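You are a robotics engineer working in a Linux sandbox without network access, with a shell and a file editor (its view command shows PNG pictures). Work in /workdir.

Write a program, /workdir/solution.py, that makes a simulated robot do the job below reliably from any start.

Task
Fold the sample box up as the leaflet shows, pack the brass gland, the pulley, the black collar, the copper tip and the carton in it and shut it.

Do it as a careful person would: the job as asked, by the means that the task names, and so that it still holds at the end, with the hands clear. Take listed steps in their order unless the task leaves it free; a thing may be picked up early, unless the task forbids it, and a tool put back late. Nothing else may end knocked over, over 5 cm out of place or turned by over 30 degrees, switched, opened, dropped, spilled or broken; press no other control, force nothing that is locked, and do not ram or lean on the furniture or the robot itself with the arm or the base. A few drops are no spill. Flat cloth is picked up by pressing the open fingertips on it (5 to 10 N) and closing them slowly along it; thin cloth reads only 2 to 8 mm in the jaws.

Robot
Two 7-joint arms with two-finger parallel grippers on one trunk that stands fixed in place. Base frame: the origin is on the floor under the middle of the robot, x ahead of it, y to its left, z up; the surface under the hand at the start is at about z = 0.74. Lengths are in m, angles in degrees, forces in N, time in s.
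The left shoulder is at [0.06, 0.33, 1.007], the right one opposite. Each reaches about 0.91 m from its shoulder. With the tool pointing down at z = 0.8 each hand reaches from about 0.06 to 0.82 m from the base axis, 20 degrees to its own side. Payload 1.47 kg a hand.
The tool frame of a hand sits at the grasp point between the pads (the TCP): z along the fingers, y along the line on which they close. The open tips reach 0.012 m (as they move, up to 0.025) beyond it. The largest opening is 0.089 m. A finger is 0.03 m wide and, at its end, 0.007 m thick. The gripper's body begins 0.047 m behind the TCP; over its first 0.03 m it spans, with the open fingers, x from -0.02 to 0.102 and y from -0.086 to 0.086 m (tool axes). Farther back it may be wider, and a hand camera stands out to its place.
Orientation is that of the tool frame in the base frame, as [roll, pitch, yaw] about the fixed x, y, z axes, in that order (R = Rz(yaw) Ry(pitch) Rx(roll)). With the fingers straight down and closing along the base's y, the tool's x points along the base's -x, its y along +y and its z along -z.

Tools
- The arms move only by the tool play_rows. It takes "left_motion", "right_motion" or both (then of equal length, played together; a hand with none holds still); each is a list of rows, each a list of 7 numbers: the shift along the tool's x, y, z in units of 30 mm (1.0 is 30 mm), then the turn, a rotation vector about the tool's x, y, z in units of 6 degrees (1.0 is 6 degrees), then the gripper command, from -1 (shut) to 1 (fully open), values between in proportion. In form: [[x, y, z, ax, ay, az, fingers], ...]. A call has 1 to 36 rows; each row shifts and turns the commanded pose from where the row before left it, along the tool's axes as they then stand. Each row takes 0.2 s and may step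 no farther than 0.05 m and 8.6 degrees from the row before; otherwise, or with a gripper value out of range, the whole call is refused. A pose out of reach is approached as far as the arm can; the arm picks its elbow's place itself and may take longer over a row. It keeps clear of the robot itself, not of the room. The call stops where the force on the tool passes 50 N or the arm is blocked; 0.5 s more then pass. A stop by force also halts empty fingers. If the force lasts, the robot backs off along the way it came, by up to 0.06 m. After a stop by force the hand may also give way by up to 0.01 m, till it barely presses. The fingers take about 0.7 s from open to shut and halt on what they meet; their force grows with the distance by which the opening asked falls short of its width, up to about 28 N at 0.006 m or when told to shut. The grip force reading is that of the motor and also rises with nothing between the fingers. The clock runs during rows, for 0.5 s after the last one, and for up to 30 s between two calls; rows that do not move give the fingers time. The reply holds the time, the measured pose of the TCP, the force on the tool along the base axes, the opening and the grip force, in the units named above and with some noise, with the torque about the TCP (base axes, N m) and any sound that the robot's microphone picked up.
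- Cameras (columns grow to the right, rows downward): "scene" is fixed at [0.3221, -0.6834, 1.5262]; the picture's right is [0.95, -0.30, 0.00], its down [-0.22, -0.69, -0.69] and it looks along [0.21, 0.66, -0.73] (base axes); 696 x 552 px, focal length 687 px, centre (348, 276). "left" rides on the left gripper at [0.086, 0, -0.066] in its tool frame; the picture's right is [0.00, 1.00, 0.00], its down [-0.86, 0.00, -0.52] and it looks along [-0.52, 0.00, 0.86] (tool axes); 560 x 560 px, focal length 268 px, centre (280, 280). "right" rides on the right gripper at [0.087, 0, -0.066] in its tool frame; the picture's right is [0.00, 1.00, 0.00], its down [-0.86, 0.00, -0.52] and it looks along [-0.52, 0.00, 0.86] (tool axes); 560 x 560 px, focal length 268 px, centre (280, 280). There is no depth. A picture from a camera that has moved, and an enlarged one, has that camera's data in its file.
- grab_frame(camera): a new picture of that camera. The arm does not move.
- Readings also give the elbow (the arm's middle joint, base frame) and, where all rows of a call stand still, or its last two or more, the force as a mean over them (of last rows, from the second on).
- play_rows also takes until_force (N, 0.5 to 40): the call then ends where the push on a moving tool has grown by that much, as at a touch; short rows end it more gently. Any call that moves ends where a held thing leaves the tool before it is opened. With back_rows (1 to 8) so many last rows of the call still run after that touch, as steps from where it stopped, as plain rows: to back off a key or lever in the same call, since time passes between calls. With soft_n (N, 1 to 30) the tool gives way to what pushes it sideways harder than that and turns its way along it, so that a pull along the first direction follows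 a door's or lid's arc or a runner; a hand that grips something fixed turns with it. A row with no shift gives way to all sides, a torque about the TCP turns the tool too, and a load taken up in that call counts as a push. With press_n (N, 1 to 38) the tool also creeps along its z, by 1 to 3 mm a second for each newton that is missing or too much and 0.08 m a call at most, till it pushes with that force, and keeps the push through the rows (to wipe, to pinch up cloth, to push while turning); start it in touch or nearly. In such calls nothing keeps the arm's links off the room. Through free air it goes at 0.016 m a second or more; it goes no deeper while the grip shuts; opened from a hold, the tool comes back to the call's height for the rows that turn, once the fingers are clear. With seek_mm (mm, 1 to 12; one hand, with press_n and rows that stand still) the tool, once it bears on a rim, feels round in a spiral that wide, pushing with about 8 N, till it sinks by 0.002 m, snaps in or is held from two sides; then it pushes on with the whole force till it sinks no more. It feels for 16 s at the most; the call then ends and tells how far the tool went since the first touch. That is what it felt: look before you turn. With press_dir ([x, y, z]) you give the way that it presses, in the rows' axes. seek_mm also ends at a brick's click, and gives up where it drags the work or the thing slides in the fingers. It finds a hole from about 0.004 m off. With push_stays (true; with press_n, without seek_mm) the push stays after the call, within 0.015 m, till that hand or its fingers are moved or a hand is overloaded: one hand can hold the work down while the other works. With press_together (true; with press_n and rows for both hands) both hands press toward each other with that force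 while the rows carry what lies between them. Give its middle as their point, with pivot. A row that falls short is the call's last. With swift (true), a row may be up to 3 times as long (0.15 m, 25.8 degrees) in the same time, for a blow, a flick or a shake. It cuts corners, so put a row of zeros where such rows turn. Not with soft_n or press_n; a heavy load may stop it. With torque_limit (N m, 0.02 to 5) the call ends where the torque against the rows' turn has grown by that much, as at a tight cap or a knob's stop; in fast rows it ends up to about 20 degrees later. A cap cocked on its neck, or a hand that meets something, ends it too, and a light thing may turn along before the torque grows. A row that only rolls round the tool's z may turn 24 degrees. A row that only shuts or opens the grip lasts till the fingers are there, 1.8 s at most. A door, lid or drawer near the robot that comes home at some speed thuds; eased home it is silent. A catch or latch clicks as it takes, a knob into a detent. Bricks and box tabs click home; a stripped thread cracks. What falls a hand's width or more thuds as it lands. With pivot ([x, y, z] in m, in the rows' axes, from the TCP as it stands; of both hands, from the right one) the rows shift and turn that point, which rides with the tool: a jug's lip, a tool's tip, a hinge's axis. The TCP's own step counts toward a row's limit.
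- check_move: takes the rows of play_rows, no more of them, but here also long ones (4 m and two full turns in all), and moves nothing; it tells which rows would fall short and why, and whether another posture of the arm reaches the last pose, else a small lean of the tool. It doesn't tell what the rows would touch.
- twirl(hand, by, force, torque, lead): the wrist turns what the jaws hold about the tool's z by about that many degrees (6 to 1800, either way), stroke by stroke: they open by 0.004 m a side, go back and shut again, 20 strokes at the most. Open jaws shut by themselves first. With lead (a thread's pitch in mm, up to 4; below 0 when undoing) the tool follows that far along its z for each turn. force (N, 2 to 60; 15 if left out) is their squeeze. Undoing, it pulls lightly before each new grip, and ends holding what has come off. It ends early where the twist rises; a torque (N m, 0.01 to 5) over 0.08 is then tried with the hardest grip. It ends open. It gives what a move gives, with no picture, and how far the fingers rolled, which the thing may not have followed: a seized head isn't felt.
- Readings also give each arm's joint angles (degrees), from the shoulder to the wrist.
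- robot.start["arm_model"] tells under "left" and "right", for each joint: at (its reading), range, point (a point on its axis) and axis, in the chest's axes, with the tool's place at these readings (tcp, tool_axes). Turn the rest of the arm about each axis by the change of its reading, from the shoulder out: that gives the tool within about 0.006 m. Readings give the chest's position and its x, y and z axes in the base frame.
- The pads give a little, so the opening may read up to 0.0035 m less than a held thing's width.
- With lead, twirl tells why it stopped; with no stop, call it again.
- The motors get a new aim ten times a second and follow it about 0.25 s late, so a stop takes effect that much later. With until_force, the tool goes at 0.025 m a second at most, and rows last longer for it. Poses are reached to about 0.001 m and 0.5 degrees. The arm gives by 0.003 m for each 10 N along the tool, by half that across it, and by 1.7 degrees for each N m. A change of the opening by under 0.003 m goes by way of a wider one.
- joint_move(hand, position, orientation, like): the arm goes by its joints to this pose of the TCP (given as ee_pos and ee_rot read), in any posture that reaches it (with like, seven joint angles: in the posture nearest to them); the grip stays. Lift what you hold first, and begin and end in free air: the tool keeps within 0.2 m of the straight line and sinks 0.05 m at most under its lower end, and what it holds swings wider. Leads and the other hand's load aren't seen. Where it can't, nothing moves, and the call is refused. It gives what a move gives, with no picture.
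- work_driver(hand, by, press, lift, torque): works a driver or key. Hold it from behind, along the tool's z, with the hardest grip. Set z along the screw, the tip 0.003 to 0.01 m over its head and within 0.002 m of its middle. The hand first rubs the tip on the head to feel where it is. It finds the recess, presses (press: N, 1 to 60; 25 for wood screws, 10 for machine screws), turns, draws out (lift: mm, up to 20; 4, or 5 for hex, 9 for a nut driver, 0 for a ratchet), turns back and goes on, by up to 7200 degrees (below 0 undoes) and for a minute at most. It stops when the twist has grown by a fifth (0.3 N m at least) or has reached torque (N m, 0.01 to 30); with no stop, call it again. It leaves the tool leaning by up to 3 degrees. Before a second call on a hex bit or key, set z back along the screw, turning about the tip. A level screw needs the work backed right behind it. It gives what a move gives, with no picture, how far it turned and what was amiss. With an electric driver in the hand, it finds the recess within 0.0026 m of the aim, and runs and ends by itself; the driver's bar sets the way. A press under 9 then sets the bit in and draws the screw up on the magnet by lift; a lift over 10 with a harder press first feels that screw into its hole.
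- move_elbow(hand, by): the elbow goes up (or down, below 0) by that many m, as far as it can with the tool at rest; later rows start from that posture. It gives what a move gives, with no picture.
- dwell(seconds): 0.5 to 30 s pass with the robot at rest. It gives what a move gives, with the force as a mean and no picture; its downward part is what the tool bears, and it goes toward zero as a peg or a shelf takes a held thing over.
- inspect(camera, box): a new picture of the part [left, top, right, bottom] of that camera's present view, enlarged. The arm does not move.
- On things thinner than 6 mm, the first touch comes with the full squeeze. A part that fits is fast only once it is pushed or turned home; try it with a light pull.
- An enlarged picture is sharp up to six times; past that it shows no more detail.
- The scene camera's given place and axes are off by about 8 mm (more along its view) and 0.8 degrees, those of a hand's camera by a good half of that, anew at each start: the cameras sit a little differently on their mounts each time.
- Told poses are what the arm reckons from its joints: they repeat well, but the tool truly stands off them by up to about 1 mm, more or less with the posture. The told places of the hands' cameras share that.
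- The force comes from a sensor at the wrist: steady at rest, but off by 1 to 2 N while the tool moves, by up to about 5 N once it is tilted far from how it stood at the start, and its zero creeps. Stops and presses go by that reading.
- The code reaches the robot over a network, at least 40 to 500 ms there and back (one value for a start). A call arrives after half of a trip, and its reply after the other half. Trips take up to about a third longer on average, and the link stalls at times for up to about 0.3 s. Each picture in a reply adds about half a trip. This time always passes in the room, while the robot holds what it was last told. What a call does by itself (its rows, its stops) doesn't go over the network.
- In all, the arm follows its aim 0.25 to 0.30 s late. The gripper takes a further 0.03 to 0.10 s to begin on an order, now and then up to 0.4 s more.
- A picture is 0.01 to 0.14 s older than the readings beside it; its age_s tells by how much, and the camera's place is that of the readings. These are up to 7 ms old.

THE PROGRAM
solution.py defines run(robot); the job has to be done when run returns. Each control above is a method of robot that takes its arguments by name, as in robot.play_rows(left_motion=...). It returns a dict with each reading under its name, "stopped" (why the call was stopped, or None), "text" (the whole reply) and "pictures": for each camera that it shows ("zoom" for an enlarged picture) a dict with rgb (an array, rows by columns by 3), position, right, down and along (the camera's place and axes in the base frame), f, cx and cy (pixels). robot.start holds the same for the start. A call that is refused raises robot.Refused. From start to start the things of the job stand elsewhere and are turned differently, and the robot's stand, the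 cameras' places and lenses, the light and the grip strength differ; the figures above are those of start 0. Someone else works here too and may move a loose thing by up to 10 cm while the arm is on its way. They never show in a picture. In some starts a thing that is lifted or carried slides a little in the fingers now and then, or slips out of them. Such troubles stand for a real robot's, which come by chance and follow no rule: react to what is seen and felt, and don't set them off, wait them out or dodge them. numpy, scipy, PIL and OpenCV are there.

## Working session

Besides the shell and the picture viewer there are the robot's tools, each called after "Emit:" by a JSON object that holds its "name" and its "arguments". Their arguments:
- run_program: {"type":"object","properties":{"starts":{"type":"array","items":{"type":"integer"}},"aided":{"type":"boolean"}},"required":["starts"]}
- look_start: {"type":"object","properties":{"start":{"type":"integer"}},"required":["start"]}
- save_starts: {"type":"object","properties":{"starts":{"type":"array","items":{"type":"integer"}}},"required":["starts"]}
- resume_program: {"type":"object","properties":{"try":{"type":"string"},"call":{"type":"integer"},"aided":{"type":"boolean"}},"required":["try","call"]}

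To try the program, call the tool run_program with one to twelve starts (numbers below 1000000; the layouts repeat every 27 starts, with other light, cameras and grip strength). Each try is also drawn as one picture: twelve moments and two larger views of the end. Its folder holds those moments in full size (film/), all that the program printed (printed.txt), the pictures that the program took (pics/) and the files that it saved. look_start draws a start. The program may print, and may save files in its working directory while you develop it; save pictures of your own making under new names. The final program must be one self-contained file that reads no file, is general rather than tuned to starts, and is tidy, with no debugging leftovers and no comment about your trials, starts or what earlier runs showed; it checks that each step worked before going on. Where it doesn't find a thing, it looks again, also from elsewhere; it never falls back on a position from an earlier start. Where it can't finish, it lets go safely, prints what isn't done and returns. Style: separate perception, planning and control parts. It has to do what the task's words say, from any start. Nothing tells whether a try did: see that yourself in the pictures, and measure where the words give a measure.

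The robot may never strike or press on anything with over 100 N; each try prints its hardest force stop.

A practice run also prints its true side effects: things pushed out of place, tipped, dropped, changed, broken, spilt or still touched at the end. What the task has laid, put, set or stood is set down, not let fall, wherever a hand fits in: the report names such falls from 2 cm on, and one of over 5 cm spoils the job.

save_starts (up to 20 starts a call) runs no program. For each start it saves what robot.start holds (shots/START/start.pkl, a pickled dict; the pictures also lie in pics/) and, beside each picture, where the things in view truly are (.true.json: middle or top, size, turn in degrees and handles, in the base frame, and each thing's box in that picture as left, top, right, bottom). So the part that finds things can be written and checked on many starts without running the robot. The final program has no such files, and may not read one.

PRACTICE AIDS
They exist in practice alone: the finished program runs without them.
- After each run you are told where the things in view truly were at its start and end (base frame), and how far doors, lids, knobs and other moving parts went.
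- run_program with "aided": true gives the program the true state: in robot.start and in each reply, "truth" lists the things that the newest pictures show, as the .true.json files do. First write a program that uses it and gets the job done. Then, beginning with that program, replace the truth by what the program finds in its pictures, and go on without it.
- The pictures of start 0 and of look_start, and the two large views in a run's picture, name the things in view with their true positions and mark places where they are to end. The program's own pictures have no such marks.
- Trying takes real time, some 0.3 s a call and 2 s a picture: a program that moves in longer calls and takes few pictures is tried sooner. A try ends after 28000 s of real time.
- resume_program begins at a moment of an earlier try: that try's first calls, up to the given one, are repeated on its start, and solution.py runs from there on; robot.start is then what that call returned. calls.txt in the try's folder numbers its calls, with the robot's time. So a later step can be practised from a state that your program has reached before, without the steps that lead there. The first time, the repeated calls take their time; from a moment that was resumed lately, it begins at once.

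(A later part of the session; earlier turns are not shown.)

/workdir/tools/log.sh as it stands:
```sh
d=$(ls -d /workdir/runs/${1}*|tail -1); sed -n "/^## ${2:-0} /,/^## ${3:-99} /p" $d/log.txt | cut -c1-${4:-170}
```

```bash
cd /workdir && sh tools/log.sh 046
```

```text
## 0 find the blank and the parts (resume at call 0)
1 1s L(423,188,320)g88.9 R(436,-157,320)g88.9     
2 6s L(550,225,326)g88.9 R(550,-225,327)g88.9     
5 13s L(550,225,329)g88.9 R(550,-226,329)g88.9     
8 15s L(340,226,329)g88.9 R(340,-226,329)g88.9     
   CAL [501.8  21.8 349.4] n915 a0.97 [3.47, 1.76, 2.79, 0.4, 0.22, 0.02, 3.78, 3.69, -1.89, 0.52, 0.01, -0.26]
   SPOT pulley True [590.8 440.8   0. ] n39 a1.00 err [-1.2 -0.2  0. ] tilt 0
   SPOT carton True [ 557.9 -275.5   36.4] n32 a1.00 err [-0.1 -0.5  0.4] tilt 0
   SPOT black collar True [607.3 278.8  -0. ] n26 a1.00 err [-1.7 -0.2 -0. ] tilt 0
   SPOT brass gland True [526.4 219.7  -6.2] n16 a0.63 err [  0.4   0.7 -12.2] tilt 0
   SPOT copper tip True [ 417.3 -265.2    0. ] n19 a0.54 err [1.3 0.8 0. ] tilt 0
   table [ 280.  956. -596.  692.] stations [array([460.,  20.,   0.]), array([370.,  20.,   0.]), array([370.,  20.,   0.])] obst [(array([ 736., -476.]), array([924., -
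## 1 make room to fold (resume at call 10)
11 28s R(330,-330,180)g61.9    box(1,-1;-0.2)  
12 28s L(340,226,329)g88.9    box(1,-1;-0.2)  
13 34s L(526,219,75)g56.9    box(1,-1;-0.3)  
   SPOT brass gland True [523.2 220.   -1.7] n35 a0.47 err [-2.8  1.  -7.7] tilt 0
15 36s L(523,219,56)g56.9    box(1,-1;-0.3)  
16 38s L(523,220,8)g56.9    box(1,-1;-0.3)  
17 40s L(523,220,4)g32.0    box(1,-1;-0.3)  
18 41s L(523,220,62)g32.0    box(1,-1;-0.3) held[ 5.2  0.6 -8.8] t0 
19 42s L(510,254,62)g32.0    box(1,-1;-0.3) held[ 4.8  0.6 -8.6] t0 
20 45s L(510,254,4)g32.0 touch   box(1,-1;-0.3) held[ 4.6 -0.3 -8.9] t0 
21 46s L(510,254,5)g38.5    box(1,-1;-0.3)  
22 48s L(510,254,35)g38.5    box(1,-1;-0.3)  
23 49s L(510,253,100)g38.5    box(1,-1;-0.3)  
24 51s L(510,254,150)g38.5    box(1,-1;-0.3)  
25 53s L(502,21,204)g80.3    box(1,-1;-0.2)  
   FIT True n213 a0.97 [501.3  22.  -10.6] {}  box(2,-1;-0.2)
27 56s L(502,22,36)g80.3    box(2,-1;-0.2)  
28 58s L(502,22,3)g80.3 touch   box(2,-1;0.0)  
29 60s L(503,21,3)g80.3 F(-2,2,10)  P10  box(3,-1;-0.2)  
30 62s L(475,19,3)g79.9 F(0,1,2) LEFT-TOOL P10  box(-26,-5;4.4)  
31 63s L(474,19,10)g79.6    box(-26,-5;4.2)  
32 64s L(475,20,80)g79.6    box(-26,-5;4.2)  
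33 66s L(14,130,133)g79.6 R(-129,-350,180)g61.9    box(15,2;-6.3)  
34 70s L(30,150,128)g87.5 R(30,-149,128)g87.8    box(15,2;-6.4)  
37 76s L(30,115,128)g87.5 R(30,-115,129)g87.8    box(15,2;-6.4)  
   FIT True n722 a0.65 [474.2  22.9  -6.1] {}  box(1,-1;-0.3)
   CAL [474.2  21.7  -6. ] n729 a0.84 [4.12, -1.84, 1.32, -0.19, 0.16, 0.06, 1.7, 0.25, -1.64, 0.09, 0.28, -0.36]
PRINT make room to fold: the blank has not come to its place
40 79s L(4,114,150)g87.5    box(1,0;-0.4)  
41 80s R(28,-115,150)g87.8    box(1,0;-0.4)  
42 81s L(4,130,150)g87.5 R(28,-130,150)g87.8    box(1,0;-0.4)  
43 82s L(30,115,128)g87.5 R(29,-115,127)g87.8    box(1,0;-0.1)  
   FIT True n436 a0.82 [474.1  22.1  -6. ] {}  box(1,0;-0.1)
PRINT FAILED at 1 make room to fold
46 84s L(31,115,151)g87.5    box(1,0;-0.4)  
47 85s R(30,-115,150)g87.8    box(1,0;-0.1)  
48 86s L(31,130,150)g87.5 R(30,-130,150)g87.8    box(1,0;-0.1)  
49 90s L(-175,291,179)g62.6 R(-107,-365,180)g61.9    box(1,0;-0.1)  
```

```bash
cd /workdir && ls && wc -l src/*.py dev/shim.py tools/* && cat src/1_base.py src/2_models.py
```

```text
dev
pics
runs
shots
solution.py
src
start0
tools
   89 src/1_base.py
   94 src/2_models.py
  310 src/3_perception.py
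  388 src/4_planning.py
  232 src/5_control.py
  500 src/6_job.py
  106 dev/shim.py
   11 tools/build.py
   21 tools/geo.py
    1 tools/last.sh
   21 tools/lib.py
    1 tools/log.sh
   14 tools/ls.py
    9 tools/m.py
    1 tools/mk.sh
   29 tools/ortho.py
   36 tools/pack.py
 1863 total
"""Folds a mailer box from its flat blank, packs five parts in it and shuts it.

Lengths are in mm, angles in degrees, forces in N. The box frame has its origin on the table under the
middle of the box's floor: u points to the lid, v to the left, w up.
"""
import itertools
import re
from collections import namedtuple
from functools import partial

import cv2
import numpy as np
from scipy.optimize import least_squares
from scipy.spatial.transform import Rotation

# ======================================================================================================
# Geometry
# ======================================================================================================

TABLE_Z = 740.0
HANDS = ("left", "right")
SIGN = {"left": 1, "right": -1}
OTHER = {"left": "right", "right": "left"}
U, V, W = np.eye(3)
DOWN = np.diag([-1.0, 1.0, -1.0])


class Trouble(Exception):
    """A step did not work."""


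def vec(*values):
    return np.array(values, float)


def sin(angle):
    return np.sin(np.radians(angle))


def cos(angle):
    return np.cos(np.radians(angle))


def wrap(angle, period=360):
    return (angle + period / 2) % period - period / 2


def turn(axis, angle):
    return Rotation.from_rotvec(np.radians(angle) * np.asarray(axis) / np.linalg.norm(axis)).as_matrix()


def heading(direction):
    return np.degrees(np.arctan2(direction[1], direction[0]))


class Place(namedtuple("Place", "x y yaw")):
    """A frame that lies on the table."""

    @property
    def axes(self):
        c, s = cos(self.yaw), sin(self.yaw)
        return np.array([[c, -s, 0], [s, c, 0], [0, 0, 1]])

    @property
    def xy(self):
        return vec(self.x, self.y)

    def to_base(self, points):
        return np.asarray(points, float) @ self.axes.T + (self.x, self.y, TABLE_Z)

    def to_local(self, points):
        return (np.asarray(points, float) - (self.x, self.y, TABLE_Z)) @ self.axes


ROOM = Place(0.0, 0.0, 0.0)


def prism(outline, low, high):
    return np.array([(x, y, z) for z in (low, high) for x, y in outline], float)


def rectangle(x0, x1, y0, y1):
    return [(x0, y0), (x1, y0), (x1, y1), (x0, y1)]


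def disc(diameter, corners=24):
    return [(diameter / 2 * cos(a), diameter / 2 * sin(a)) for a in np.arange(corners) * 360 / corners]


# ======================================================================================================
# Models of the box, the parts and the gripper: each is a list of convex solids
# ======================================================================================================

CARD = 3.0
Panel = namedtuple("Panel", "parent hinge outward outlines")


def box_panels():
    """The blank, panel by panel: the panel it hangs on, a point of the crease, the way it extends."""
    panels = {
        "floor": Panel(None, None, None, [rectangle(-69.1, 69.2, -86.6, 86.6)]),
        "front wall": Panel("floor", -69.1 * U, -U, [rectangle(-114, -69.1, -87.7, 87.7)]),
        "wall top": Panel("front wall", -114 * U, -U, [rectangle(-120.8, -114, -85, 85)]),
        "inner wall": Panel("wall top", -120.8 * U, -U, [
            [(-120.8, -83.6), (-120.8, 83.6), (-163.2, 80.6), (-163.2, -80.6)],
            rectangle(-166.2, -160, 32, 63), rectangle(-166.2, -160, -63, -32)]),
        "back wall": Panel("floor", 69.2 * U, U, [rectangle(69.2, 114.3, -86.2, 86.2)]),
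        "lid": Panel("back wall", 114.3 * U, U, [rectangle(114.3, 242.6, -82.5, 82.5)]),
        "flap": Panel("lid", 242.6 * U, U, [[(242.6, -77), (242.6, 77), (278.1, 65.3), (278.1, -65.3)]]),
    }
    for side, s in SIGN.items():
        def mirrored(outline):
            return [[(u, s * v) for u, v in outline]]
        panels[side + " side"] = Panel("floor", s * 86.6 * V, s * V, mirrored(rectangle(-66.1, 66.1, 86.6, 131.2)))
        panels[side + " front ear"] = Panel(side + " side", -65.6 * U, -U, mirrored(
            [(-65.6, 89.5), (-123.8, 89.5), (-123.8, 119), (-104.3, 129), (-65.6, 129)]))
        panels[side + " back ear"] = Panel(side + " side", 65.7 * U, U, mirrored(
            [(65.7, 89.5), (118, 89.5), (118, 119), (98.3, 129), (65.7, 129)]))
        panels[side + " wing"] = Panel("lid", s * 81.6 * V, s * V, mirrored(
            [(120.3, 81.6), (121.6, 88.5), (126.7, 96.2), (134.8, 103.5), (146, 110.7), (160.7, 118.5),
             (220.7, 118.5), (234.5, 81.6)]))
    return panels


PANELS = box_panels()


def box_solids(folds):
    """The solids of each panel in the box frame, with the creases at the given angles."""
    frames, solids = {}, {}
    for name, panel in PANELS.items():
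        axes, shift = frames.get(panel.parent, (np.eye(3), np.zeros(3)))
        if folds.get(name):
            hinge, bend = panel.hinge + CARD / 2 * W, turn(np.cross(panel.outward, W), folds[name])
            axes, shift = axes @ bend, shift + axes @ (hinge - bend @ hinge)
        frames[name] = axes, shift
        solids[name] = [prism(outline, 0, CARD) @ axes.T + shift for outline in panel.outlines]
    return solids


def joined(solids):
    return [solid for group in solids.values() for solid in group]


# width: between the jaws, along the part's own y. face: height of the face that shows its outline from above.
# period: the turn after which it looks the same. tint: log red/green, log blue/green, log brightness.
Part = namedtuple("Part", "outline face stub width height period tint")
PARTS = {
    "pulley": Part(disc(48), 20, 0, 48, 20, 0, (0.0, 0.0, 0.3)),
    "carton": Part(rectangle(-29, 29, -18, 18), 22, 0, 36, 22, 180, (-0.28, 0.38, -0.35)),
    "black collar": Part(disc(38), 18, 0, 38, 18, 0, (-0.02, 0.0, -1.15)),
    "brass gland": Part(disc(37, 6), 12, 24, 32, 26, 60, (0.2, -0.75, -0.2)),
    "copper tip": Part(disc(28), 20, 12, 28, 30, 0, (0.58, -0.48, -0.35)),
}


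def part_solids(name, place, floor=0.0):
    part = PARTS[name]
    solids = [prism(part.outline, floor, floor + part.face)]
    if part.stub:
        solids.append(prism(disc(part.stub), floor, floor + part.height))
    return [place.to_base(solid) for solid in solids]


def fingertip_reach(gap):
    """How far the fingertips stand beyond the TCP: the fingers swing on 55 mm links."""
    return np.sqrt(55 ** 2 - (gap / 2 - 9) ** 2) - 29.9


def gripper_solids(gap):
    """The fingers, their links and the gripper's body in the tool frame."""
    def block(xs, ys, zs):
        return np.array(list(itertools.product(xs, ys, zs)), float)
    tip, half = fingertip_reach(gap), gap / 2
    solids = [block((-38, 38), (-50, 50), (-47, -100))]
    for s in (-1, 1):
        knuckle = block((-14, 14), (s * (half + 4), s * (half + 44)), (tip - 58, tip - 70))
        solids.append(np.vstack([block((-15, 15), (s * half, s * (half + 6)), (tip, tip - 42)),
                                 block((-11, 11), (s * half, s * (half + 13)), (tip - 9,)), knuckle]))
        solids.append(np.vstack([knuckle, block((-14, 14), (s * 14, s * 48), (-78, -98))]))
    return solids
```

```bash
cd /workdir && cat src/3_perception.py
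```

```text
# ======================================================================================================
# Perception
# ======================================================================================================

CELL = 3.0
Table = namedtuple("Table", "near far right left obstacles")


class Grid:
    """A raster of the table's plane: rows along x, columns along y."""

    def __init__(self, x0, x1, y0, y1, cell=CELL):
        self.origin, self.cell = vec(x0, y0), cell
        self.x, self.y = np.meshgrid(np.arange(x0, x1, cell), np.arange(y0, y1, cell), indexing="ij")

    @classmethod
    def around(cls, xy, radius, cell=CELL):
        radius = cell * round(radius / cell)
        return cls(xy[0] - radius, xy[0] + radius + cell / 2, xy[1] - radius, xy[1] + radius + cell / 2, cell)

    def points(self, height):
        return np.stack([self.x, self.y, np.full(self.x.shape, TABLE_Z + height)], -1)

    def fill(self, outlines):
        return filled(self.x.shape, [((np.asarray(o)[:, :2] - self.origin) / self.cell)[:, ::-1] for o in outlines])


def filled(shape, point_sets):
    """A mask of the convex hulls of sets of (column, row) points."""
    mask = np.zeros(shape, np.uint8)
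    for points in point_sets:
        hull = cv2.convexHull(np.round(np.clip(points, -4000, 4000) * 16).astype(np.int32))
        cv2.fillConvexPoly(mask, hull, 1, shift=4)
    return mask


def grown(mask, radius):
    return cv2.dilate(mask.astype(np.uint8), cv2.getStructuringElement(cv2.MORPH_ELLIPSE, (2 * radius + 1,) * 2)) > 0


def sample(image, pixels):
    pixels = np.nan_to_num(pixels, nan=-9).astype(np.float32)
    return cv2.remap(image.astype(np.float32), pixels[..., 0], pixels[..., 1], cv2.INTER_LINEAR)


class Eye:
    """What is learnt about one hand's camera: the error of its mount, and how it renders table and card."""

    def __init__(self):
        self.mount = np.zeros(6)
        self.table = self.card = None

    def learn_colours(self, views):
        grid = Grid(450, 800, -450, 450, 8)
        tints = np.vstack([view.on_plane(view.tint, grid, 0)[view.on_plane(view.clear, grid, 0) > 0.99]
                           for view in views])
        self.table = np.median(tints[tints[:, 0] < np.median(tints[:, 0]) + 0.1], axis=0)
        self.card = self.table + (0.49, -0.27, 0.03)
        for radius in (0.2, 0.1):
            alike = np.linalg.norm((tints - self.card)[:, :2], axis=1) < radius
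            if alike.sum() > 50:
                self.card = np.median(tints[alike], axis=0)


class View:
    """One picture of a hand's camera. `screens` are solids that hide the scene: the grippers."""

    def __init__(self, picture, eye, screens):
        self.eye, self.focal = eye, picture["f"]
        self.centre = vec(picture["cx"], picture["cy"]) - 0.5
        self.position = np.array(picture["position"]) * 1000
        self.axes = np.array([picture["right"], picture["down"], picture["along"]])
        light = np.log(cv2.GaussianBlur(picture["rgb"].astype(np.float32), (0, 0), 0.8) + 4)
        self.tint = np.dstack([light[..., 0] - light[..., 1], light[..., 2] - light[..., 1], light[..., 1]])
        self.shape = self.tint.shape[:2]
        self.clear = ~grown(self.silhouette(screens), 12)

    def project(self, points, mount=None):
        mount = self.eye.mount if mount is None else mount
        local = ((points - self.position) @ self.axes.T - mount[:3]) @ Rotation.from_rotvec(
            np.radians(mount[3:])).as_matrix()
        depth = np.where(local[..., 2:] > 10, local[..., 2:], np.nan)
        return self.centre + self.focal * local[..., :2] / depth

    def silhouette(self, solids):
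        corners = [self.project(solid) for solid in solids]
        corners = [c[~np.isnan(c[:, 0])] for c in corners]
        return filled(self.shape, [c for c in corners if len(c) > 2])

    def on_plane(self, image, grid, height):
        return sample(image, self.project(grid.points(height)))

    def distance(self, tint):
        return np.linalg.norm(self.tint[..., :2] - tint[:2], axis=-1)

    def is_table(self):
        return (self.distance(self.eye.table) < 0.14) & (self.tint[..., 2] > self.eye.table[2] - 1.0) & self.clear

    def card_score(self):
        """1 on card, -1 on the table, 0 on anything else."""
        axis = (self.eye.card - self.eye.table)[:2]
        offset = self.tint[..., :2] - (self.eye.card + self.eye.table)[:2] / 2
        along = offset @ axis * 2 / (axis @ axis)
        across = np.abs(offset @ vec(-axis[1], axis[0])) / np.linalg.norm(axis)
        return np.clip(along, -1, 1) * ((across < 0.15) & (np.abs(along) < 2.2) & self.clear)

    def thing_score(self):
        """1 on what is neither table nor card, -1 on these two."""
        apart = np.minimum(self.distance(self.eye.table), self.distance(self.eye.card))
        dark = self.eye.table[2] - self.tint[..., 2]
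        return np.clip(np.maximum((apart - 0.16) / 0.08, (dark - 0.85) / 0.25), -1, 1) * self.clear

    def part_score(self, name):
        """1 where the colour is nearer to that part's than to any other known one."""
        grey = self.eye.table + (0.3, 0.03, 0)
        tints = [grey + part.tint for part in PARTS.values()] + [self.eye.table, self.eye.card]
        misses = [(((self.tint - tint) * (1, 1, 0.22)) ** 2).sum(-1) for tint in tints]
        return (np.argmin(misses, axis=0) == list(PARTS).index(name)) & self.clear


def outline_edges(view, solids, score, search):
    """Walks round the solids' silhouette and finds where `score` steps from 1 to -1 across it.

    Gives, for each point found: the two corners it lies between and how far along, the outward normal, and
    the pixel of the step; also the share of the points looked at for which a step was found."""
    covered = view.silhouette(solids)
    rows, first = [], 0
    for solid in solids:
        corners = view.project(solid)
        if not np.isnan(corners).any():
            hull = cv2.convexHull(corners.astype(np.float32), returnPoints=False)[:, 0]
            for a, b in zip(hull, np.roll(hull, -1)):
                side = corners[b] - corners[a]
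                length = np.linalg.norm(side)
                if 1.5 < length < 3000:
                    normal = vec(side[1], -side[0]) / length
                    normal *= np.sign(normal @ (corners[a] - corners.mean(0)))
                    count = int(length / 5) + 1
                    rows += [(first + a, first + b, (k + 0.5) / count, *normal) for k in range(count)]
        first += len(solid)
    if not rows:
        return np.zeros((0, 7)), 0.0
    rows = np.array(rows)
    pixels = view.project(edge_points(solids, rows))
    steps = np.arange(-search - 3, search + 3.1, 0.5)
    lines = pixels[:, None] + steps[None, :, None] * rows[:, None, 3:5]
    profile = sample(score, lines)
    outer = sample(covered, lines)[:, (steps > 1.6) & (steps < 5)].max(1) < 0.5
    outer &= (np.abs(profile) > 0.3).mean(1) > 0.7
    means = cv2.blur(profile, (5, 1))
    inside, outside = means[:, 2:-10], means[:, 10:-2]
    steps = steps[6:-6]
    best = np.argmax(np.minimum(inside, 0.7) - np.maximum(outside, -0.7) - 0.3 * np.abs(profile[:, 6:-6])
                     - 0.1 * np.abs(steps) / search, axis=1)
    index = np.arange(len(rows))
    found = outer & (inside[index, best] > 0.35) & (outside[index, best] < -0.35)
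    before, here, after = (profile[index, best + 6 + k] for k in (-1, 0, 1))
    shift = steps[best] + np.clip(here / np.maximum(before - after, 0.1), -0.7, 0.7)
    edges = np.column_stack([rows, pixels + shift[:, None] * rows[:, 3:5]])
    return edges[found], found.sum() / max(outer.sum(), 1)


def edge_points(solids, edges):
    corners, along = np.vstack(solids), edges[:, 2:3]
    return corners[edges[:, 0].astype(int)] * (1 - along) + corners[edges[:, 1].astype(int)] * along


Fit = namedtuple("Fit", "values count agreement")


def fit_outline(views, scores, model, start, spread, searches):
    """Adjusts a model's values until its silhouette lies on the edges in the views.

    model(values) gives the solids and, for each view, its camera's mount."""
    start = values = np.array(start, float)
    for search in searches:
        solids, mounts = model(values)
        for view, mount in zip(views, mounts):
            view.eye.mount = mount
        edges, shares = zip(*[outline_edges(view, solids, score, search) for view, score in zip(views, scores)])

        def misses(trial):
            solids, mounts = model(trial)
            return np.concatenate([((view.project(edge_points(solids, e), mount) - e[:, 5:7]) * e[:, 3:5]).sum(1)
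                                   for view, e, mount in zip(views, edges, mounts)] + [(trial - start) / spread])
        values = least_squares(misses, values, loss="cauchy", f_scale=max(0.7, search / 4), max_nfev=12).x
    errors = np.abs(misses(values)[:-len(start)])
    counts = [len(e) for e in edges]
    agreement = np.mean(errors < 1.5) * np.average(shares, weights=counts) if len(errors) else 0.0
    return Fit(values, len(errors), agreement)


def best_match(grid, image, template_of, yaws):
    """The place at which a turned template, centred on its middle cell, correlates best with the image."""
    best = (-np.inf, None)
    for yaw in yaws:
        response = cv2.filter2D(image.astype(np.float32), -1, template_of(yaw).astype(np.float32),
                                borderType=cv2.BORDER_CONSTANT)
        cell = np.unravel_index(np.argmax(response), response.shape)
        if response[cell] > best[0]:
            best = response[cell], Place(grid.x[cell], grid.y[cell], yaw)
    return best


def fused(views, images, grid, height):
    """The mean of the views' images on a level plane."""
    seen = sum(view.on_plane(view.clear, grid, height) for view in views)
    return sum(view.on_plane(image, grid, height) for view, image in zip(views, images)) / np.maximum(seen, 1)


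def search_box(views, folds, yaws=range(0, 360, 3)):
    """The box's rough place anywhere on the table, by its outline from above; None if nothing matches."""
    grid, stamp = Grid(60, 1100, -700, 700, 5), Grid.around((0, 0), 320, 5)
    solids = joined(box_solids(folds))
    card = fused(views, [view.card_score() for view in views], grid, CARD)

    def template(yaw):
        inside = stamp.fill([Place(0, 0, yaw).to_base(solid) for solid in solids]) > 0
        return (2.0 * inside - grown(inside, 3)) / inside.sum()
    score, place = best_match(grid, card, template, yaws)
    return place if score > 0.4 else None


def fit_box(views, place, folds, loose=(), searches=(16, 8, 4, 3)):
    """Refines the box's place and the angles of the `loose` creases."""
    mounts = [view.eye.mount for view in views]

    def model(values):
        solids = joined(box_solids({**folds, **dict(zip(loose, values[3:]))}))
        return [Place(*values[:3]).to_base(solid) for solid in solids], mounts
    fit = fit_outline(views, [view.card_score() for view in views], model, [*place, *(folds[n] for n in loose)],
                      [6, 6, 3] + [6] * len(loose), searches)
    return Place(*fit.values[:3]), dict(zip(loose, fit.values[3:])), fit


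def measure_fold(views, place, folds, name):
    """The angle of one crease at which the box covers most card and least table; in doubt, the expected one."""
    scores = [view.card_score() for view in views]

    def merit(angle):
        solids = [place.to_base(solid) for solid in joined(box_solids({**folds, name: angle}))]
        return (sum(score[view.silhouette(solids) > 0].sum() for view, score in zip(views, scores))
                - 2 * abs(angle - folds.get(name, 0)))
    return max(range(0, 109, 4), key=merit)


def calibrate(views, place, doubt):
    """Finds the flat blank's place together with the errors of the cameras' mounts."""
    eyes = list(dict.fromkeys(view.eye for view in views))
    solids = joined(box_solids({}))

    def model(values):
        mounts = dict(zip(eyes, values[3:].reshape(-1, 6)))
        return [Place(*values[:3]).to_base(solid) for solid in solids], [mounts[view.eye] for view in views]
    fit = fit_outline(views, [view.card_score() for view in views], model,
                      np.concatenate([place] + [eye.mount for eye in eyes]),
                      [20, 20, 10] + ([doubt] * 3 + [doubt / 8] * 3) * len(eyes), (16, 10, 5, 3, 3))
    for eye, mount in zip(eyes, fit.values[3:].reshape(-1, 6)):
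        eye.mount = mount
    return Place(*fit.values[:3]), fit


def find_table(views, blank):
    """The table's rims, and the outlines of large things that stand on it."""
    grid = Grid(100, 1200, -800, 800, 4)
    votes = [view.on_plane(view.is_table(), grid, 0) > 0.5 for view in views]
    seen = sum(view.on_plane(view.clear, grid, 0) > 0.99 for view in views)
    _, labels, stats, _ = cv2.connectedComponentsWithStats(
        cv2.morphologyEx((sum(votes) > 0.4 * seen).astype(np.uint8), cv2.MORPH_OPEN, np.ones((5, 5))))
    top = np.isin(labels, 1 + np.flatnonzero(stats[1:, cv2.CC_STAT_AREA] > 1000))
    if top.sum() < 10000:
        return None
    columns, rows = top.sum(0) > 20, top.sum(1) > 20
    near = np.percentile(np.where(top, grid.x, np.inf).min(0)[columns], 35)
    far = np.percentile(np.where(top, grid.x, -np.inf).max(0)[columns], 75)
    right = np.percentile(np.where(top, grid.y, np.inf).min(1)[rows], 20)
    left = np.percentile(np.where(top, grid.y, -np.inf).max(1)[rows], 80)
    hidden = (seen > 0) & (sum(votes) == 0) & ~grown(grid.fill(map(blank.to_base, joined(box_solids({})))), 2)
    hidden &= (grid.x > near + 20) & (grid.x < far - 30) & (grid.y > right + 20) & (grid.y < left - 20)
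    cores = cv2.morphologyEx(hidden.astype(np.uint8), cv2.MORPH_OPEN, np.ones((19, 19)))
    count, labels = cv2.connectedComponents(cores)
    obstacles = []
    for k in range(1, count):
        whole = hidden & grown(labels == k, 8)
        obstacles.append(cv2.convexHull(np.float32([grid.x[whole], grid.y[whole]]).T)[:, 0].astype(float))
    return Table(near, far, right, left, obstacles)


def search_part(views, name, grid, allowed, floor=0.0):
    """A part's rough place within the allowed cells of a grid, by its colour and size; None if it isn't there."""
    part = PARTS[name]
    stamp = Grid.around((0, 0), 48, grid.cell)
    colour = fused(views, [view.part_score(name) for view in views], grid, floor + part.face)

    def template(yaw):
        inside = stamp.fill([Place(0, 0, yaw).to_base(prism(part.outline, 0, 0))]) > 0
        ring = grown(inside, round(12 / grid.cell)) & ~inside
        return inside / inside.sum() - ring / ring.sum()
    score, place = best_match(grid, colour * allowed, template, np.arange(0, part.period or 1, 7.5))
    return place if score > 0.3 else None


def fit_part(view, name, place, floor=0.0):
    """Refines a part's place in a view from nearly above it."""
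    fit = fit_outline([view], [view.thing_score()],
                      lambda values: (part_solids(name, Place(*values), floor), [view.eye.mount]),
                      place, [8, 8, 15 if PARTS[name].period else 0.01], (8, 4, 3))
    return Place(*fit.values), fit
```

```bash
cd /workdir && cat src/4_planning.py
```

```text
# ======================================================================================================
# Planning: poses for the folds (box frame), places for the box, grasps and places for the parts
# ======================================================================================================

Pose = namedtuple("Pose", "tcp axes gap")
Crease = namedtuple("Crease", "hinge outward length")
Slot = namedtuple("Slot", "u v closing")
Grasp = namedtuple("Grasp", "hand pose opening lean")

SIDE = {hand: Crease(vec(0, 86.6 * s, 1.5), s * V, 44.6) for hand, s in SIGN.items()}
WING = {hand: Crease(vec(190, 81.6 * s, 1.5), s * V, 36.9) for hand, s in SIGN.items()}
FLAP = Crease(vec(242.6, 0, 1.5), U, 35.5)
INNER_WALL = Crease(vec(-117.4, 0, 1.5), -U, 45.8)
BACK_HINGE = vec(69.2, 0, 1.5)
DOUBLE_WALL_U = -65.8

# In packing order: each slot leaves room for the fingers between the walls and the parts already there.
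SLOTS = {"pulley": Slot(-28, -20, 86), "carton": Slot(27, 30, 63), "black collar": Slot(-2, -57, 13),
         "brass gland": Slot(25, -29, 119), "copper tip": Slot(-22, 36, 87)}
GRIP_HEIGHT = {"pulley": 7, "carton": 7, "black collar": 6, "brass gland": 4.5, "copper tip": 9}


def bearing(angle):
    return vec(cos(angle), sin(angle), 0)


def tool_axes(camera, toward=U, lean=0.0):
    """Fingers down, the camera on the given side, the wrist leaning `toward` a side."""
    return turn(np.cross(W, toward), lean) @ np.column_stack([camera, np.cross(camera, W), -W])


def tip_pose(point, axes, gap, finger=None):
    """Puts the middle between the fingertips at a point, or else the tip of the pad on the side `finger`."""
    aside = 0 if finger is None else np.sign(axes[:, 1] @ finger) * gap / 2
    return Pose(np.asarray(point, float) - axes @ (0, aside, fingertip_reach(gap)), axes, gap)


def tip_of(pose, finger=None):
    return pose.tcp - tip_pose((0, 0, 0), pose.axes, pose.gap, finger).tcp


def shifted(pose, shift, gap=None):
    return Pose(pose.tcp + shift, pose.axes, pose.gap if gap is None else gap)


def raised(pose, height):
    """The same pose with the fingertips at that height."""
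    return shifted(pose, (height - tip_of(pose)[2]) * W)


def placed(frame, pose):
    return Pose(frame.to_base(pose.tcp), frame.axes @ pose.axes, pose.gap)


def pinch_pose(point, axes, thickness=CARD):
    return tip_pose(point, axes, thickness)._replace(gap=0)


def rest_pose(hand):
    return Pose(vec(330, 330 * SIGN[hand], 200), tool_axes(U), 60)


def watch_pose(hand, u, inward=False):
    s = SIGN[hand]
    return Pose(vec(u, s * (150 if inward else 115), 140), tool_axes(-s * V if inward else s * V), 88)


def holding_pose(u, v, camera, toward, lean):
    """Shut fingertips just over the card, ready to press it on the table."""
    axes = tool_axes(camera, toward, lean)
    return tip_pose((u, v, CARD + 3 + np.abs(axes[2, :2]) @ (15, 5.5)), axes, 0)


def holder_pose(hand, u):
    return holding_pose(u, 50 * SIGN[hand], U, SIGN[hand] * V, 12)


def edge_pose(crease, camera, angle=0.0):
    """One pad on the table, a little beyond a panel's free edge."""
    point = (crease.hinge + (crease.length * cos(angle) + 7) * crease.outward) * (1, 1, 0)
    return tip_pose(point, tool_axes(camera, crease.outward, 6), 60, crease.outward)


def pad_push(crease, camera, angle, gap=None):
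    """One pad behind a panel that stands at that angle."""
    lean, depth = np.interp(angle, (90, 135), (6, 16)), crease.length / 4.5
    axes = tool_axes(camera, crease.outward, lean)
    along, behind = (crease.outward * cos(a) + W * sin(a) for a in (angle, angle - 90))
    point = crease.hinge + CARD / 2 * behind + crease.length * along + depth * (
        axes[:, 2] if angle < 90 - lean else -along)
    return tip_pose(point, axes, gap or np.interp(angle, (50, 100), (60, 26)), crease.outward)


def ear_poses(hand, end, side_angle):
    """The sweep that turns an ear (end -1: front, 1: back) flat on its side wall, the pinch and the release."""
    s, lean = SIGN[hand], 0.7 * (90 - side_angle)
    axes = tool_axes(U, s * V, lean)
    up, inward, outward = -axes[:, 2], vec(0, -s * cos(lean), sin(lean)), end * U
    hinge = vec(65.6 * end, 86.6 * s, 1.5) + 24 * up

    def behind_ear(angle, distance=CARD / 2):
        pad = 36 * sin(angle) - distance * cos(angle) - np.interp(angle, (70, 100), (17, 0))
        gap = 48 if angle < 110 else min(48, pad + 9)
        return tip_pose(hinge + outward * (36 * cos(angle) + distance * sin(angle) + 15) + inward * (pad - gap / 2),
                        axes, gap)
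    sweep = [behind_ear(0, 14)] + [behind_ear(angle) for angle in range(0, 166, 15)]
    release = tip_pose(hinge - 20 * outward + 8 * inward, axes, 30)
    return sweep, pinch_pose(hinge - 20 * outward + 2.6 * inward, axes, 8), [release, shifted(release, 52 * up)]


def inner_wall_point(front, bend, distance):
    """A point in the inner wall, with the front wall raised by `front` and the inner wall bent on by `bend`."""
    def way(angle):
        return vec(-cos(angle), 0, sin(angle))
    return vec(-69.1, 0, 1.5) + 44.9 * way(front) + 6.8 * way(front + bend / 4) + distance * way(front + bend)


def inner_wall_push(bend, gap):
    """One pad behind the inner wall's free edge."""
    axes = tool_axes(-V, -U, 6)
    return tip_pose(inner_wall_point(bend / 16, bend, 42.4) - CARD / 2 * U + 11 * axes[:, 2], axes, gap, -U)


def inner_wall_grip(front, bend, gap=0):
    """The fingers round the inner wall; while they are open, the outer pad lies on it."""
    axes = tool_axes(-V, -U, 90 - front - bend)
    point = inner_wall_point(front, bend, 20)
    return tip_pose(point - CARD / 2 * U, axes, gap, -U) if gap else pinch_pose(point, axes)


def roll_over_poses():
    """The inner fingertip rolls the inner wall over the ears, while the outer one backs the front wall."""
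    way = [(-146, 58, 12, 46), (-122, 63, 12, 46), (-100, 68, 12, 46), (-76, 68, 14, 46), (-58, 62, 18, 40),
           (-50, 55, 18, 26), (-44, 46, 18, 29.5), (-46, 36, 14, 26), (-52, 27, 8, 19), (-57, 22, 3, 14)]
    return [tip_pose((u, -15, w), tool_axes(-V, -U, lean), gap, U) for u, w, lean, gap in way]


def double_wall_grip(v, height):
    return pinch_pose((DOUBLE_WALL_U, v, height), tool_axes(-V), 3 * CARD)


def front_holder_pose():
    return holding_pose(40, 40, U, vec(0.4, 1, 0), 16)


def flap_holder_pose():
    return holding_pose(145, 0, -U, -U, 25)


def latch_pose():
    return tip_pose((-64, 66, 58), tool_axes(U, V, 15), 0)


def side_grip(hand, u, height, lean):
    return pinch_pose((u, 87 * SIGN[hand], height), tool_axes(U, -U, lean))


def wing_grip(hand, angle):
    """The fingers on a wing, with the back wall and the lid raised by that angle."""
    bend = turn(-V, angle)
    return pinch_pose(BACK_HINGE + bend @ (vec(178, 81.6 * SIGN[hand], 14) - BACK_HINGE),
                      bend @ tool_axes(U, U, 25))


def lid_point(back, lid, distance, v):
    """A point on the lid's outer face; both angles count from the table."""
    def way(angle):
        return vec(cos(angle), 0, sin(angle))
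    return BACK_HINGE + v * V + 45.1 * way(back) + distance * way(lid) + CARD / 2 * way(lid - 90)


def lid_push(back, angle):
    """The far pad behind the lid."""
    lean = np.interp(angle, (110, 150), (6, 0))
    axes = tool_axes(V, U, lean)
    if angle < 90 - lean:
        point = lid_point(back, angle, 129, 0) + 14 * axes[:, 2]
    else:
        point = lid_point(back, angle, np.interp(angle, (100, 150), (115, 92)), 0)
    return tip_pose(point, axes, np.interp(angle, (90, 125), (70, 88)), U)


def tuck_pose(lid, flap, distance):
    """One fingertip on the lid, the other behind the flap."""
    on_lid = lid_point(87, lid, distance, 0)
    on_flap = lid_point(87, lid, 128.3, 0) + turn(-V, lid) @ (CARD / 2 * W + turn(-V, flap) @ (24, 0, -CARD / 2))
    across = on_lid - on_flap
    return tip_pose((on_lid + on_flap) / 2, tool_axes(V, -U, heading(across[::2])), np.linalg.norm(across))


def lid_down_pose(lid):
    return tip_pose(lid_point(88, lid, 85, 0), tool_axes(V, -U, 8), 75, U)


def backstop_pose():
    """Both fingertips behind the back wall."""
    axes = tool_axes(U, U, 14)
    return tip_pose(vec(72.5, -10, 24) + 15 * axes[:, 0], axes, 70)


def slot_pose(hand, name, box):
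    """The hand with a part in its slot, with the camera on the side that twists the wrist less."""
    slot, part = SLOTS[name], PARTS[name]
    poses = [tip_pose((slot.u, slot.v, CARD + GRIP_HEIGHT[name]), tool_axes(bearing(slot.closing + a)), part.width)
             for a in (90, -90)]
    return min(poses, key=lambda pose: abs(twist(hand, placed(box, pose))))


# --- reach and room -----------------------------------------------------------------------------------

def shoulder(hand):
    return vec(60, 330 * SIGN[hand], 1007)


def wrist_offset(hand, pose):
    return pose.tcp - 247 * pose.axes[:, 2] - shoulder(hand)


def reach_margin(hand, pose):
    wrist = wrist_offset(hand, pose)
    return 640 - np.hypot(np.hypot(*wrist[:2]) - 76, wrist[2])


def lean_and_heading(axes):
    """Splits tool axes into a lean (a level rotation vector) and the side of the camera before leaning."""
    axis = np.cross(W, -axes[:, 2])
    lean = axis / max(np.linalg.norm(axis), 1e-9) * np.degrees(np.arccos(np.clip(-axes[2, 2], -1, 1)))
    return lean, heading(Rotation.from_rotvec(-np.radians(lean)).apply(axes[:, 0]))


def twist(hand, pose):
    """About how far the last joint is from its middle: it is there with the camera away from the shoulder."""
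    return wrap(lean_and_heading(pose.axes)[1] - heading(wrist_offset(hand, pose)))


def gripper_points(pose):
    tip, half = fingertip_reach(pose.gap), pose.gap / 2
    profile = [(0, 0), (6, 0), (13, 9), (20, 20), (26, 30), (32, 40), (44, 58), (44, 70)]
    points = [(x, s * (half + y), tip - z) for x in (-15, 0, 15) for s in (-1, 1) for y, z in profile]
    points += itertools.product((-50, 45, 104), (-16, 16), (-60, -95))
    points += itertools.product((-42, 42), (-50, 50), (-47, -150, -250))
    return np.array(points, float) @ pose.axes.T + pose.tcp


def distances(points, solid):
    """How far points are at least from a solid, taken as an upright prism; below zero inside it."""
    outline = cv2.convexHull(solid[:, :2].astype(np.float32))[:, 0].astype(float)
    sides = np.roll(outline, -1, axis=0) - outline
    normals = sides[:, ::-1] * (1, -1) / np.maximum(np.linalg.norm(sides, axis=1, keepdims=True), 1e-9)
    beside = (points[..., :2] @ normals.T - (outline * normals).sum(1)).max(-1)
    return np.maximum(beside, points[..., 2] - solid[:, 2].max())


def clearance(points, solids):
    return min((distances(points, solid).min() for solid in solids), default=999.0)


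def standing_solids(table):
    return [ROOM.to_base(prism(outline, 0, 300)) for outline in table.obstacles]


def blank_rim():
    """Points all round the flat blank."""
    corners = cv2.convexHull(np.vstack(joined(box_solids({})))[:, :2].astype(np.float32))[:, 0]
    return np.array([(*(a + (b - a) * t), 0) for a, b in zip(corners, np.roll(corners, -1, axis=0))
                     for t in np.arange(0, 1, 25 / max(np.linalg.norm(b - a), 25))])


# --- where the box is worked on -----------------------------------------------------------------------

Station = namedtuple("Station", "place watch_u area")


def choose_place(table, poses, card, least_x, wanted):
    """The place for the box, near the wanted one, at which these poses are in reach and clear of obstacles."""
    points = np.vstack([card] + [gripper_points(pose) for _, pose in poses])
    obstacles = standing_solids(table)

    def merit(place):
        reach = min(reach_margin(hand, placed(place, pose)) for hand, pose in poses)
        room = clearance(place.to_base(points), obstacles)
        return (min(reach, 20) + 3 * min(reach - 3, 0) + min(room, 35) + 3 * min(room - 5, 0)
                - 0.05 * np.linalg.norm(place.xy - wanted))
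    return max((Place(least_x + dx, y, 0.0) for dx in range(0, 121, 10) for y in range(-80, 221, 10)), key=merit)


def choose_stations(table, blank):
    """Places for three stages: the walls; the lid's flaps, with the box near enough to reach them; packing."""
    def both(make):
        return [(hand, make(hand)) for hand in HANDS]
    poses = both(lambda h: edge_pose(SIDE[h], U)) + both(lambda h: holder_pose(h, 0))
    poses += both(lambda h: ear_poses(h, 1, 80)[0][0]) + both(lambda h: watch_pose(h, 30))
    poses += both(lambda h: watch_pose(h, 30, True)) + [("right", inner_wall_grip(90, 30))]
    least_x = max(440, table.near + 180)
    walls = choose_place(table, poses, blank_rim(), least_x, (least_x, np.clip(blank.y, 0, 100)))

    poses = both(lambda h: edge_pose(WING[h], U)) + both(lambda h: holder_pose(h, 190))
    poses += both(lambda h: watch_pose(h, 110)) + [("left", edge_pose(FLAP, V)), ("left", wing_grip("left", 0))]
    least_x = max(370, table.near + 75)
    flaps = choose_place(table, poses, blank_rim(), max(330, table.near - 20), (least_x, walls.y))

    poses = both(lambda h: tip_pose((27, -57 if h == "left" else 36, 10), tool_axes(U), 40))
    poses += [("left", shifted(lid_push(30, 30), (22, 0, 70))), ("right", shifted(backstop_pose(), 25 * U))]
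    packing = choose_place(table, poses, np.zeros((1, 3)), least_x, flaps.xy)
    return [Station(walls, 30, rectangle(-215, 150, -185, 185) + rectangle(150, 295, -135, 135)),
            Station(flaps, 110, rectangle(-110, 240, -165, 165) + rectangle(240, 325, -80, 80)),
            Station(packing, 0, rectangle(-110, 260, -130, 130))]


def work_area(stations):
    """Solids over the part of the table on which the box and the hands round it will move."""
    areas = [station.place.to_base(prism(station.area, 0, 100)) for station in stations]
    return [np.vstack(pair) for pair in zip(areas, areas[1:] or areas)]


def swept_area(way):
    areas = [place.to_base(blank_rim() + 100 * W) for place in way]
    return [np.vstack(pair) for pair in zip(areas, areas[1:])]


def plan_slide(box, goal, table):
    """The hand that slides the blank and the places it passes: it is turned on the way or, if need be, aside."""
    def way(via, angle):
        def at(middle, yaw):
            return Place(*(middle - 56 * bearing(yaw)[:2]), yaw)
        keys = [(*place.to_base(56 * U)[:2], box.yaw + a) for place, a in ((box, 0), (goal, angle))]
        if via is not None:
            keys[1:1] = [(*via, box.yaw), (*via, box.yaw + angle)]
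        keys, places = np.array(keys), [box]
        for a, b in zip(keys, keys[1:]):
            count = int(max(np.linalg.norm((b - a)[:2]) / 40, abs(b - a)[2] / 12)) + 1
            places += [at(key[:2], key[2]) for key in np.linspace(a, b, count + 1)[1:]]
        return places

    def reach(hand, places):
        return min(reach_margin(hand, placed(place, tip_pose((0, 0, 0), tool_axes(U), 80))) for place in places)

    def cost(places):
        rims = np.array([place.to_base(rim) for place in places])
        cramped = sum(np.maximum(25 - distances(rims, solid).min(1), 0).sum() for solid in standing_solids(table))
        overhang = np.maximum(table.near - rims[..., 0].min(1), 0).max()
        unreached = max(8 - max(reach(hand, places) for hand in HANDS), 0)
        return 10 * (cramped + unreached + max(190 - rims[..., 0].min(), 0)) + overhang + 3 * len(places)
    rim, angle = blank_rim(), wrap(goal.yaw - box.yaw)
    vias = [None] + list(itertools.product(table.near + np.arange(100, 301, 40), range(-160, 281, 40)))
    angles = [angle] if abs(angle) < 120 else [angle, angle - 360 * np.sign(angle)]
    places = min((way(via, a) for via in vias for a in angles), key=cost)
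    return max(HANDS, key=lambda hand: reach(hand, places)), places


# --- the parts ----------------------------------------------------------------------------------------

def plan_grasp(name, place, floor, solids, hands=HANDS):
    """The grasp with most room round the fingers; the hand leans toward its shoulder only to reach far out."""
    part = PARTS[name]
    point = vec(place.x, place.y, floor + GRIP_HEIGHT[name])

    def grasps():
        for hand, angle in itertools.product(hands, place.yaw + np.arange(0, 360, part.period or 15)):
            for lean in range(0, 28, 3):
                axes = tool_axes(bearing(angle), shoulder(hand) - point, lean)
                pose = tip_pose(point + max(15 * abs(axes[2, 0]) - 3, 0) * W, axes, part.width)
                if reach_margin(hand, placed(ROOM, shifted(pose, 70 * W))) > 4:
                    break
            yield from (Grasp(hand, pose, part.width + spare, lean) for spare in (24, 12))

    def merit(grasp):
        pose = placed(ROOM, grasp.pose._replace(gap=grasp.opening))
        reach = reach_margin(grasp.hand, pose)
        return (min(clearance(gripper_points(pose), solids), 12) + 0.3 * (grasp.opening - part.width)
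                + 0.02 * SIGN[grasp.hand] * place.y + min(reach - 20, 0) - 100 * abs(pose.axes[2, 1])
                - 0.01 * abs(twist(grasp.hand, pose)) - max(abs(twist(grasp.hand, pose)) - 150, 0))
    return max(grasps(), key=merit)


def parking_spot(hand, start, table, keep_free, others):
    """The nearest spot, easy for this hand to reach, that is clear of the work and of other things."""
    grid = Grid(max(table.near + 50, 280), table.far - 60, table.right + 50, table.left - 50, 10)
    points = grid.points(0).reshape(-1, 3)
    cost = 0.3 * np.linalg.norm(points[:, :2] - start, axis=1)
    for solids, room in ((keep_free, 45), (others, 75), (standing_solids(table), 130)):
        for solid in solids:
            cost += 5 * np.maximum(room - distances(points, solid), 0)
    cost += 5 * np.maximum(np.linalg.norm((points - shoulder(hand))[:, :2], axis=1) - 600, 0)
    cost += 5 * np.maximum(-SIGN[hand] * points[:, 1], 0)
    return points[np.argmin(cost), :2]
```

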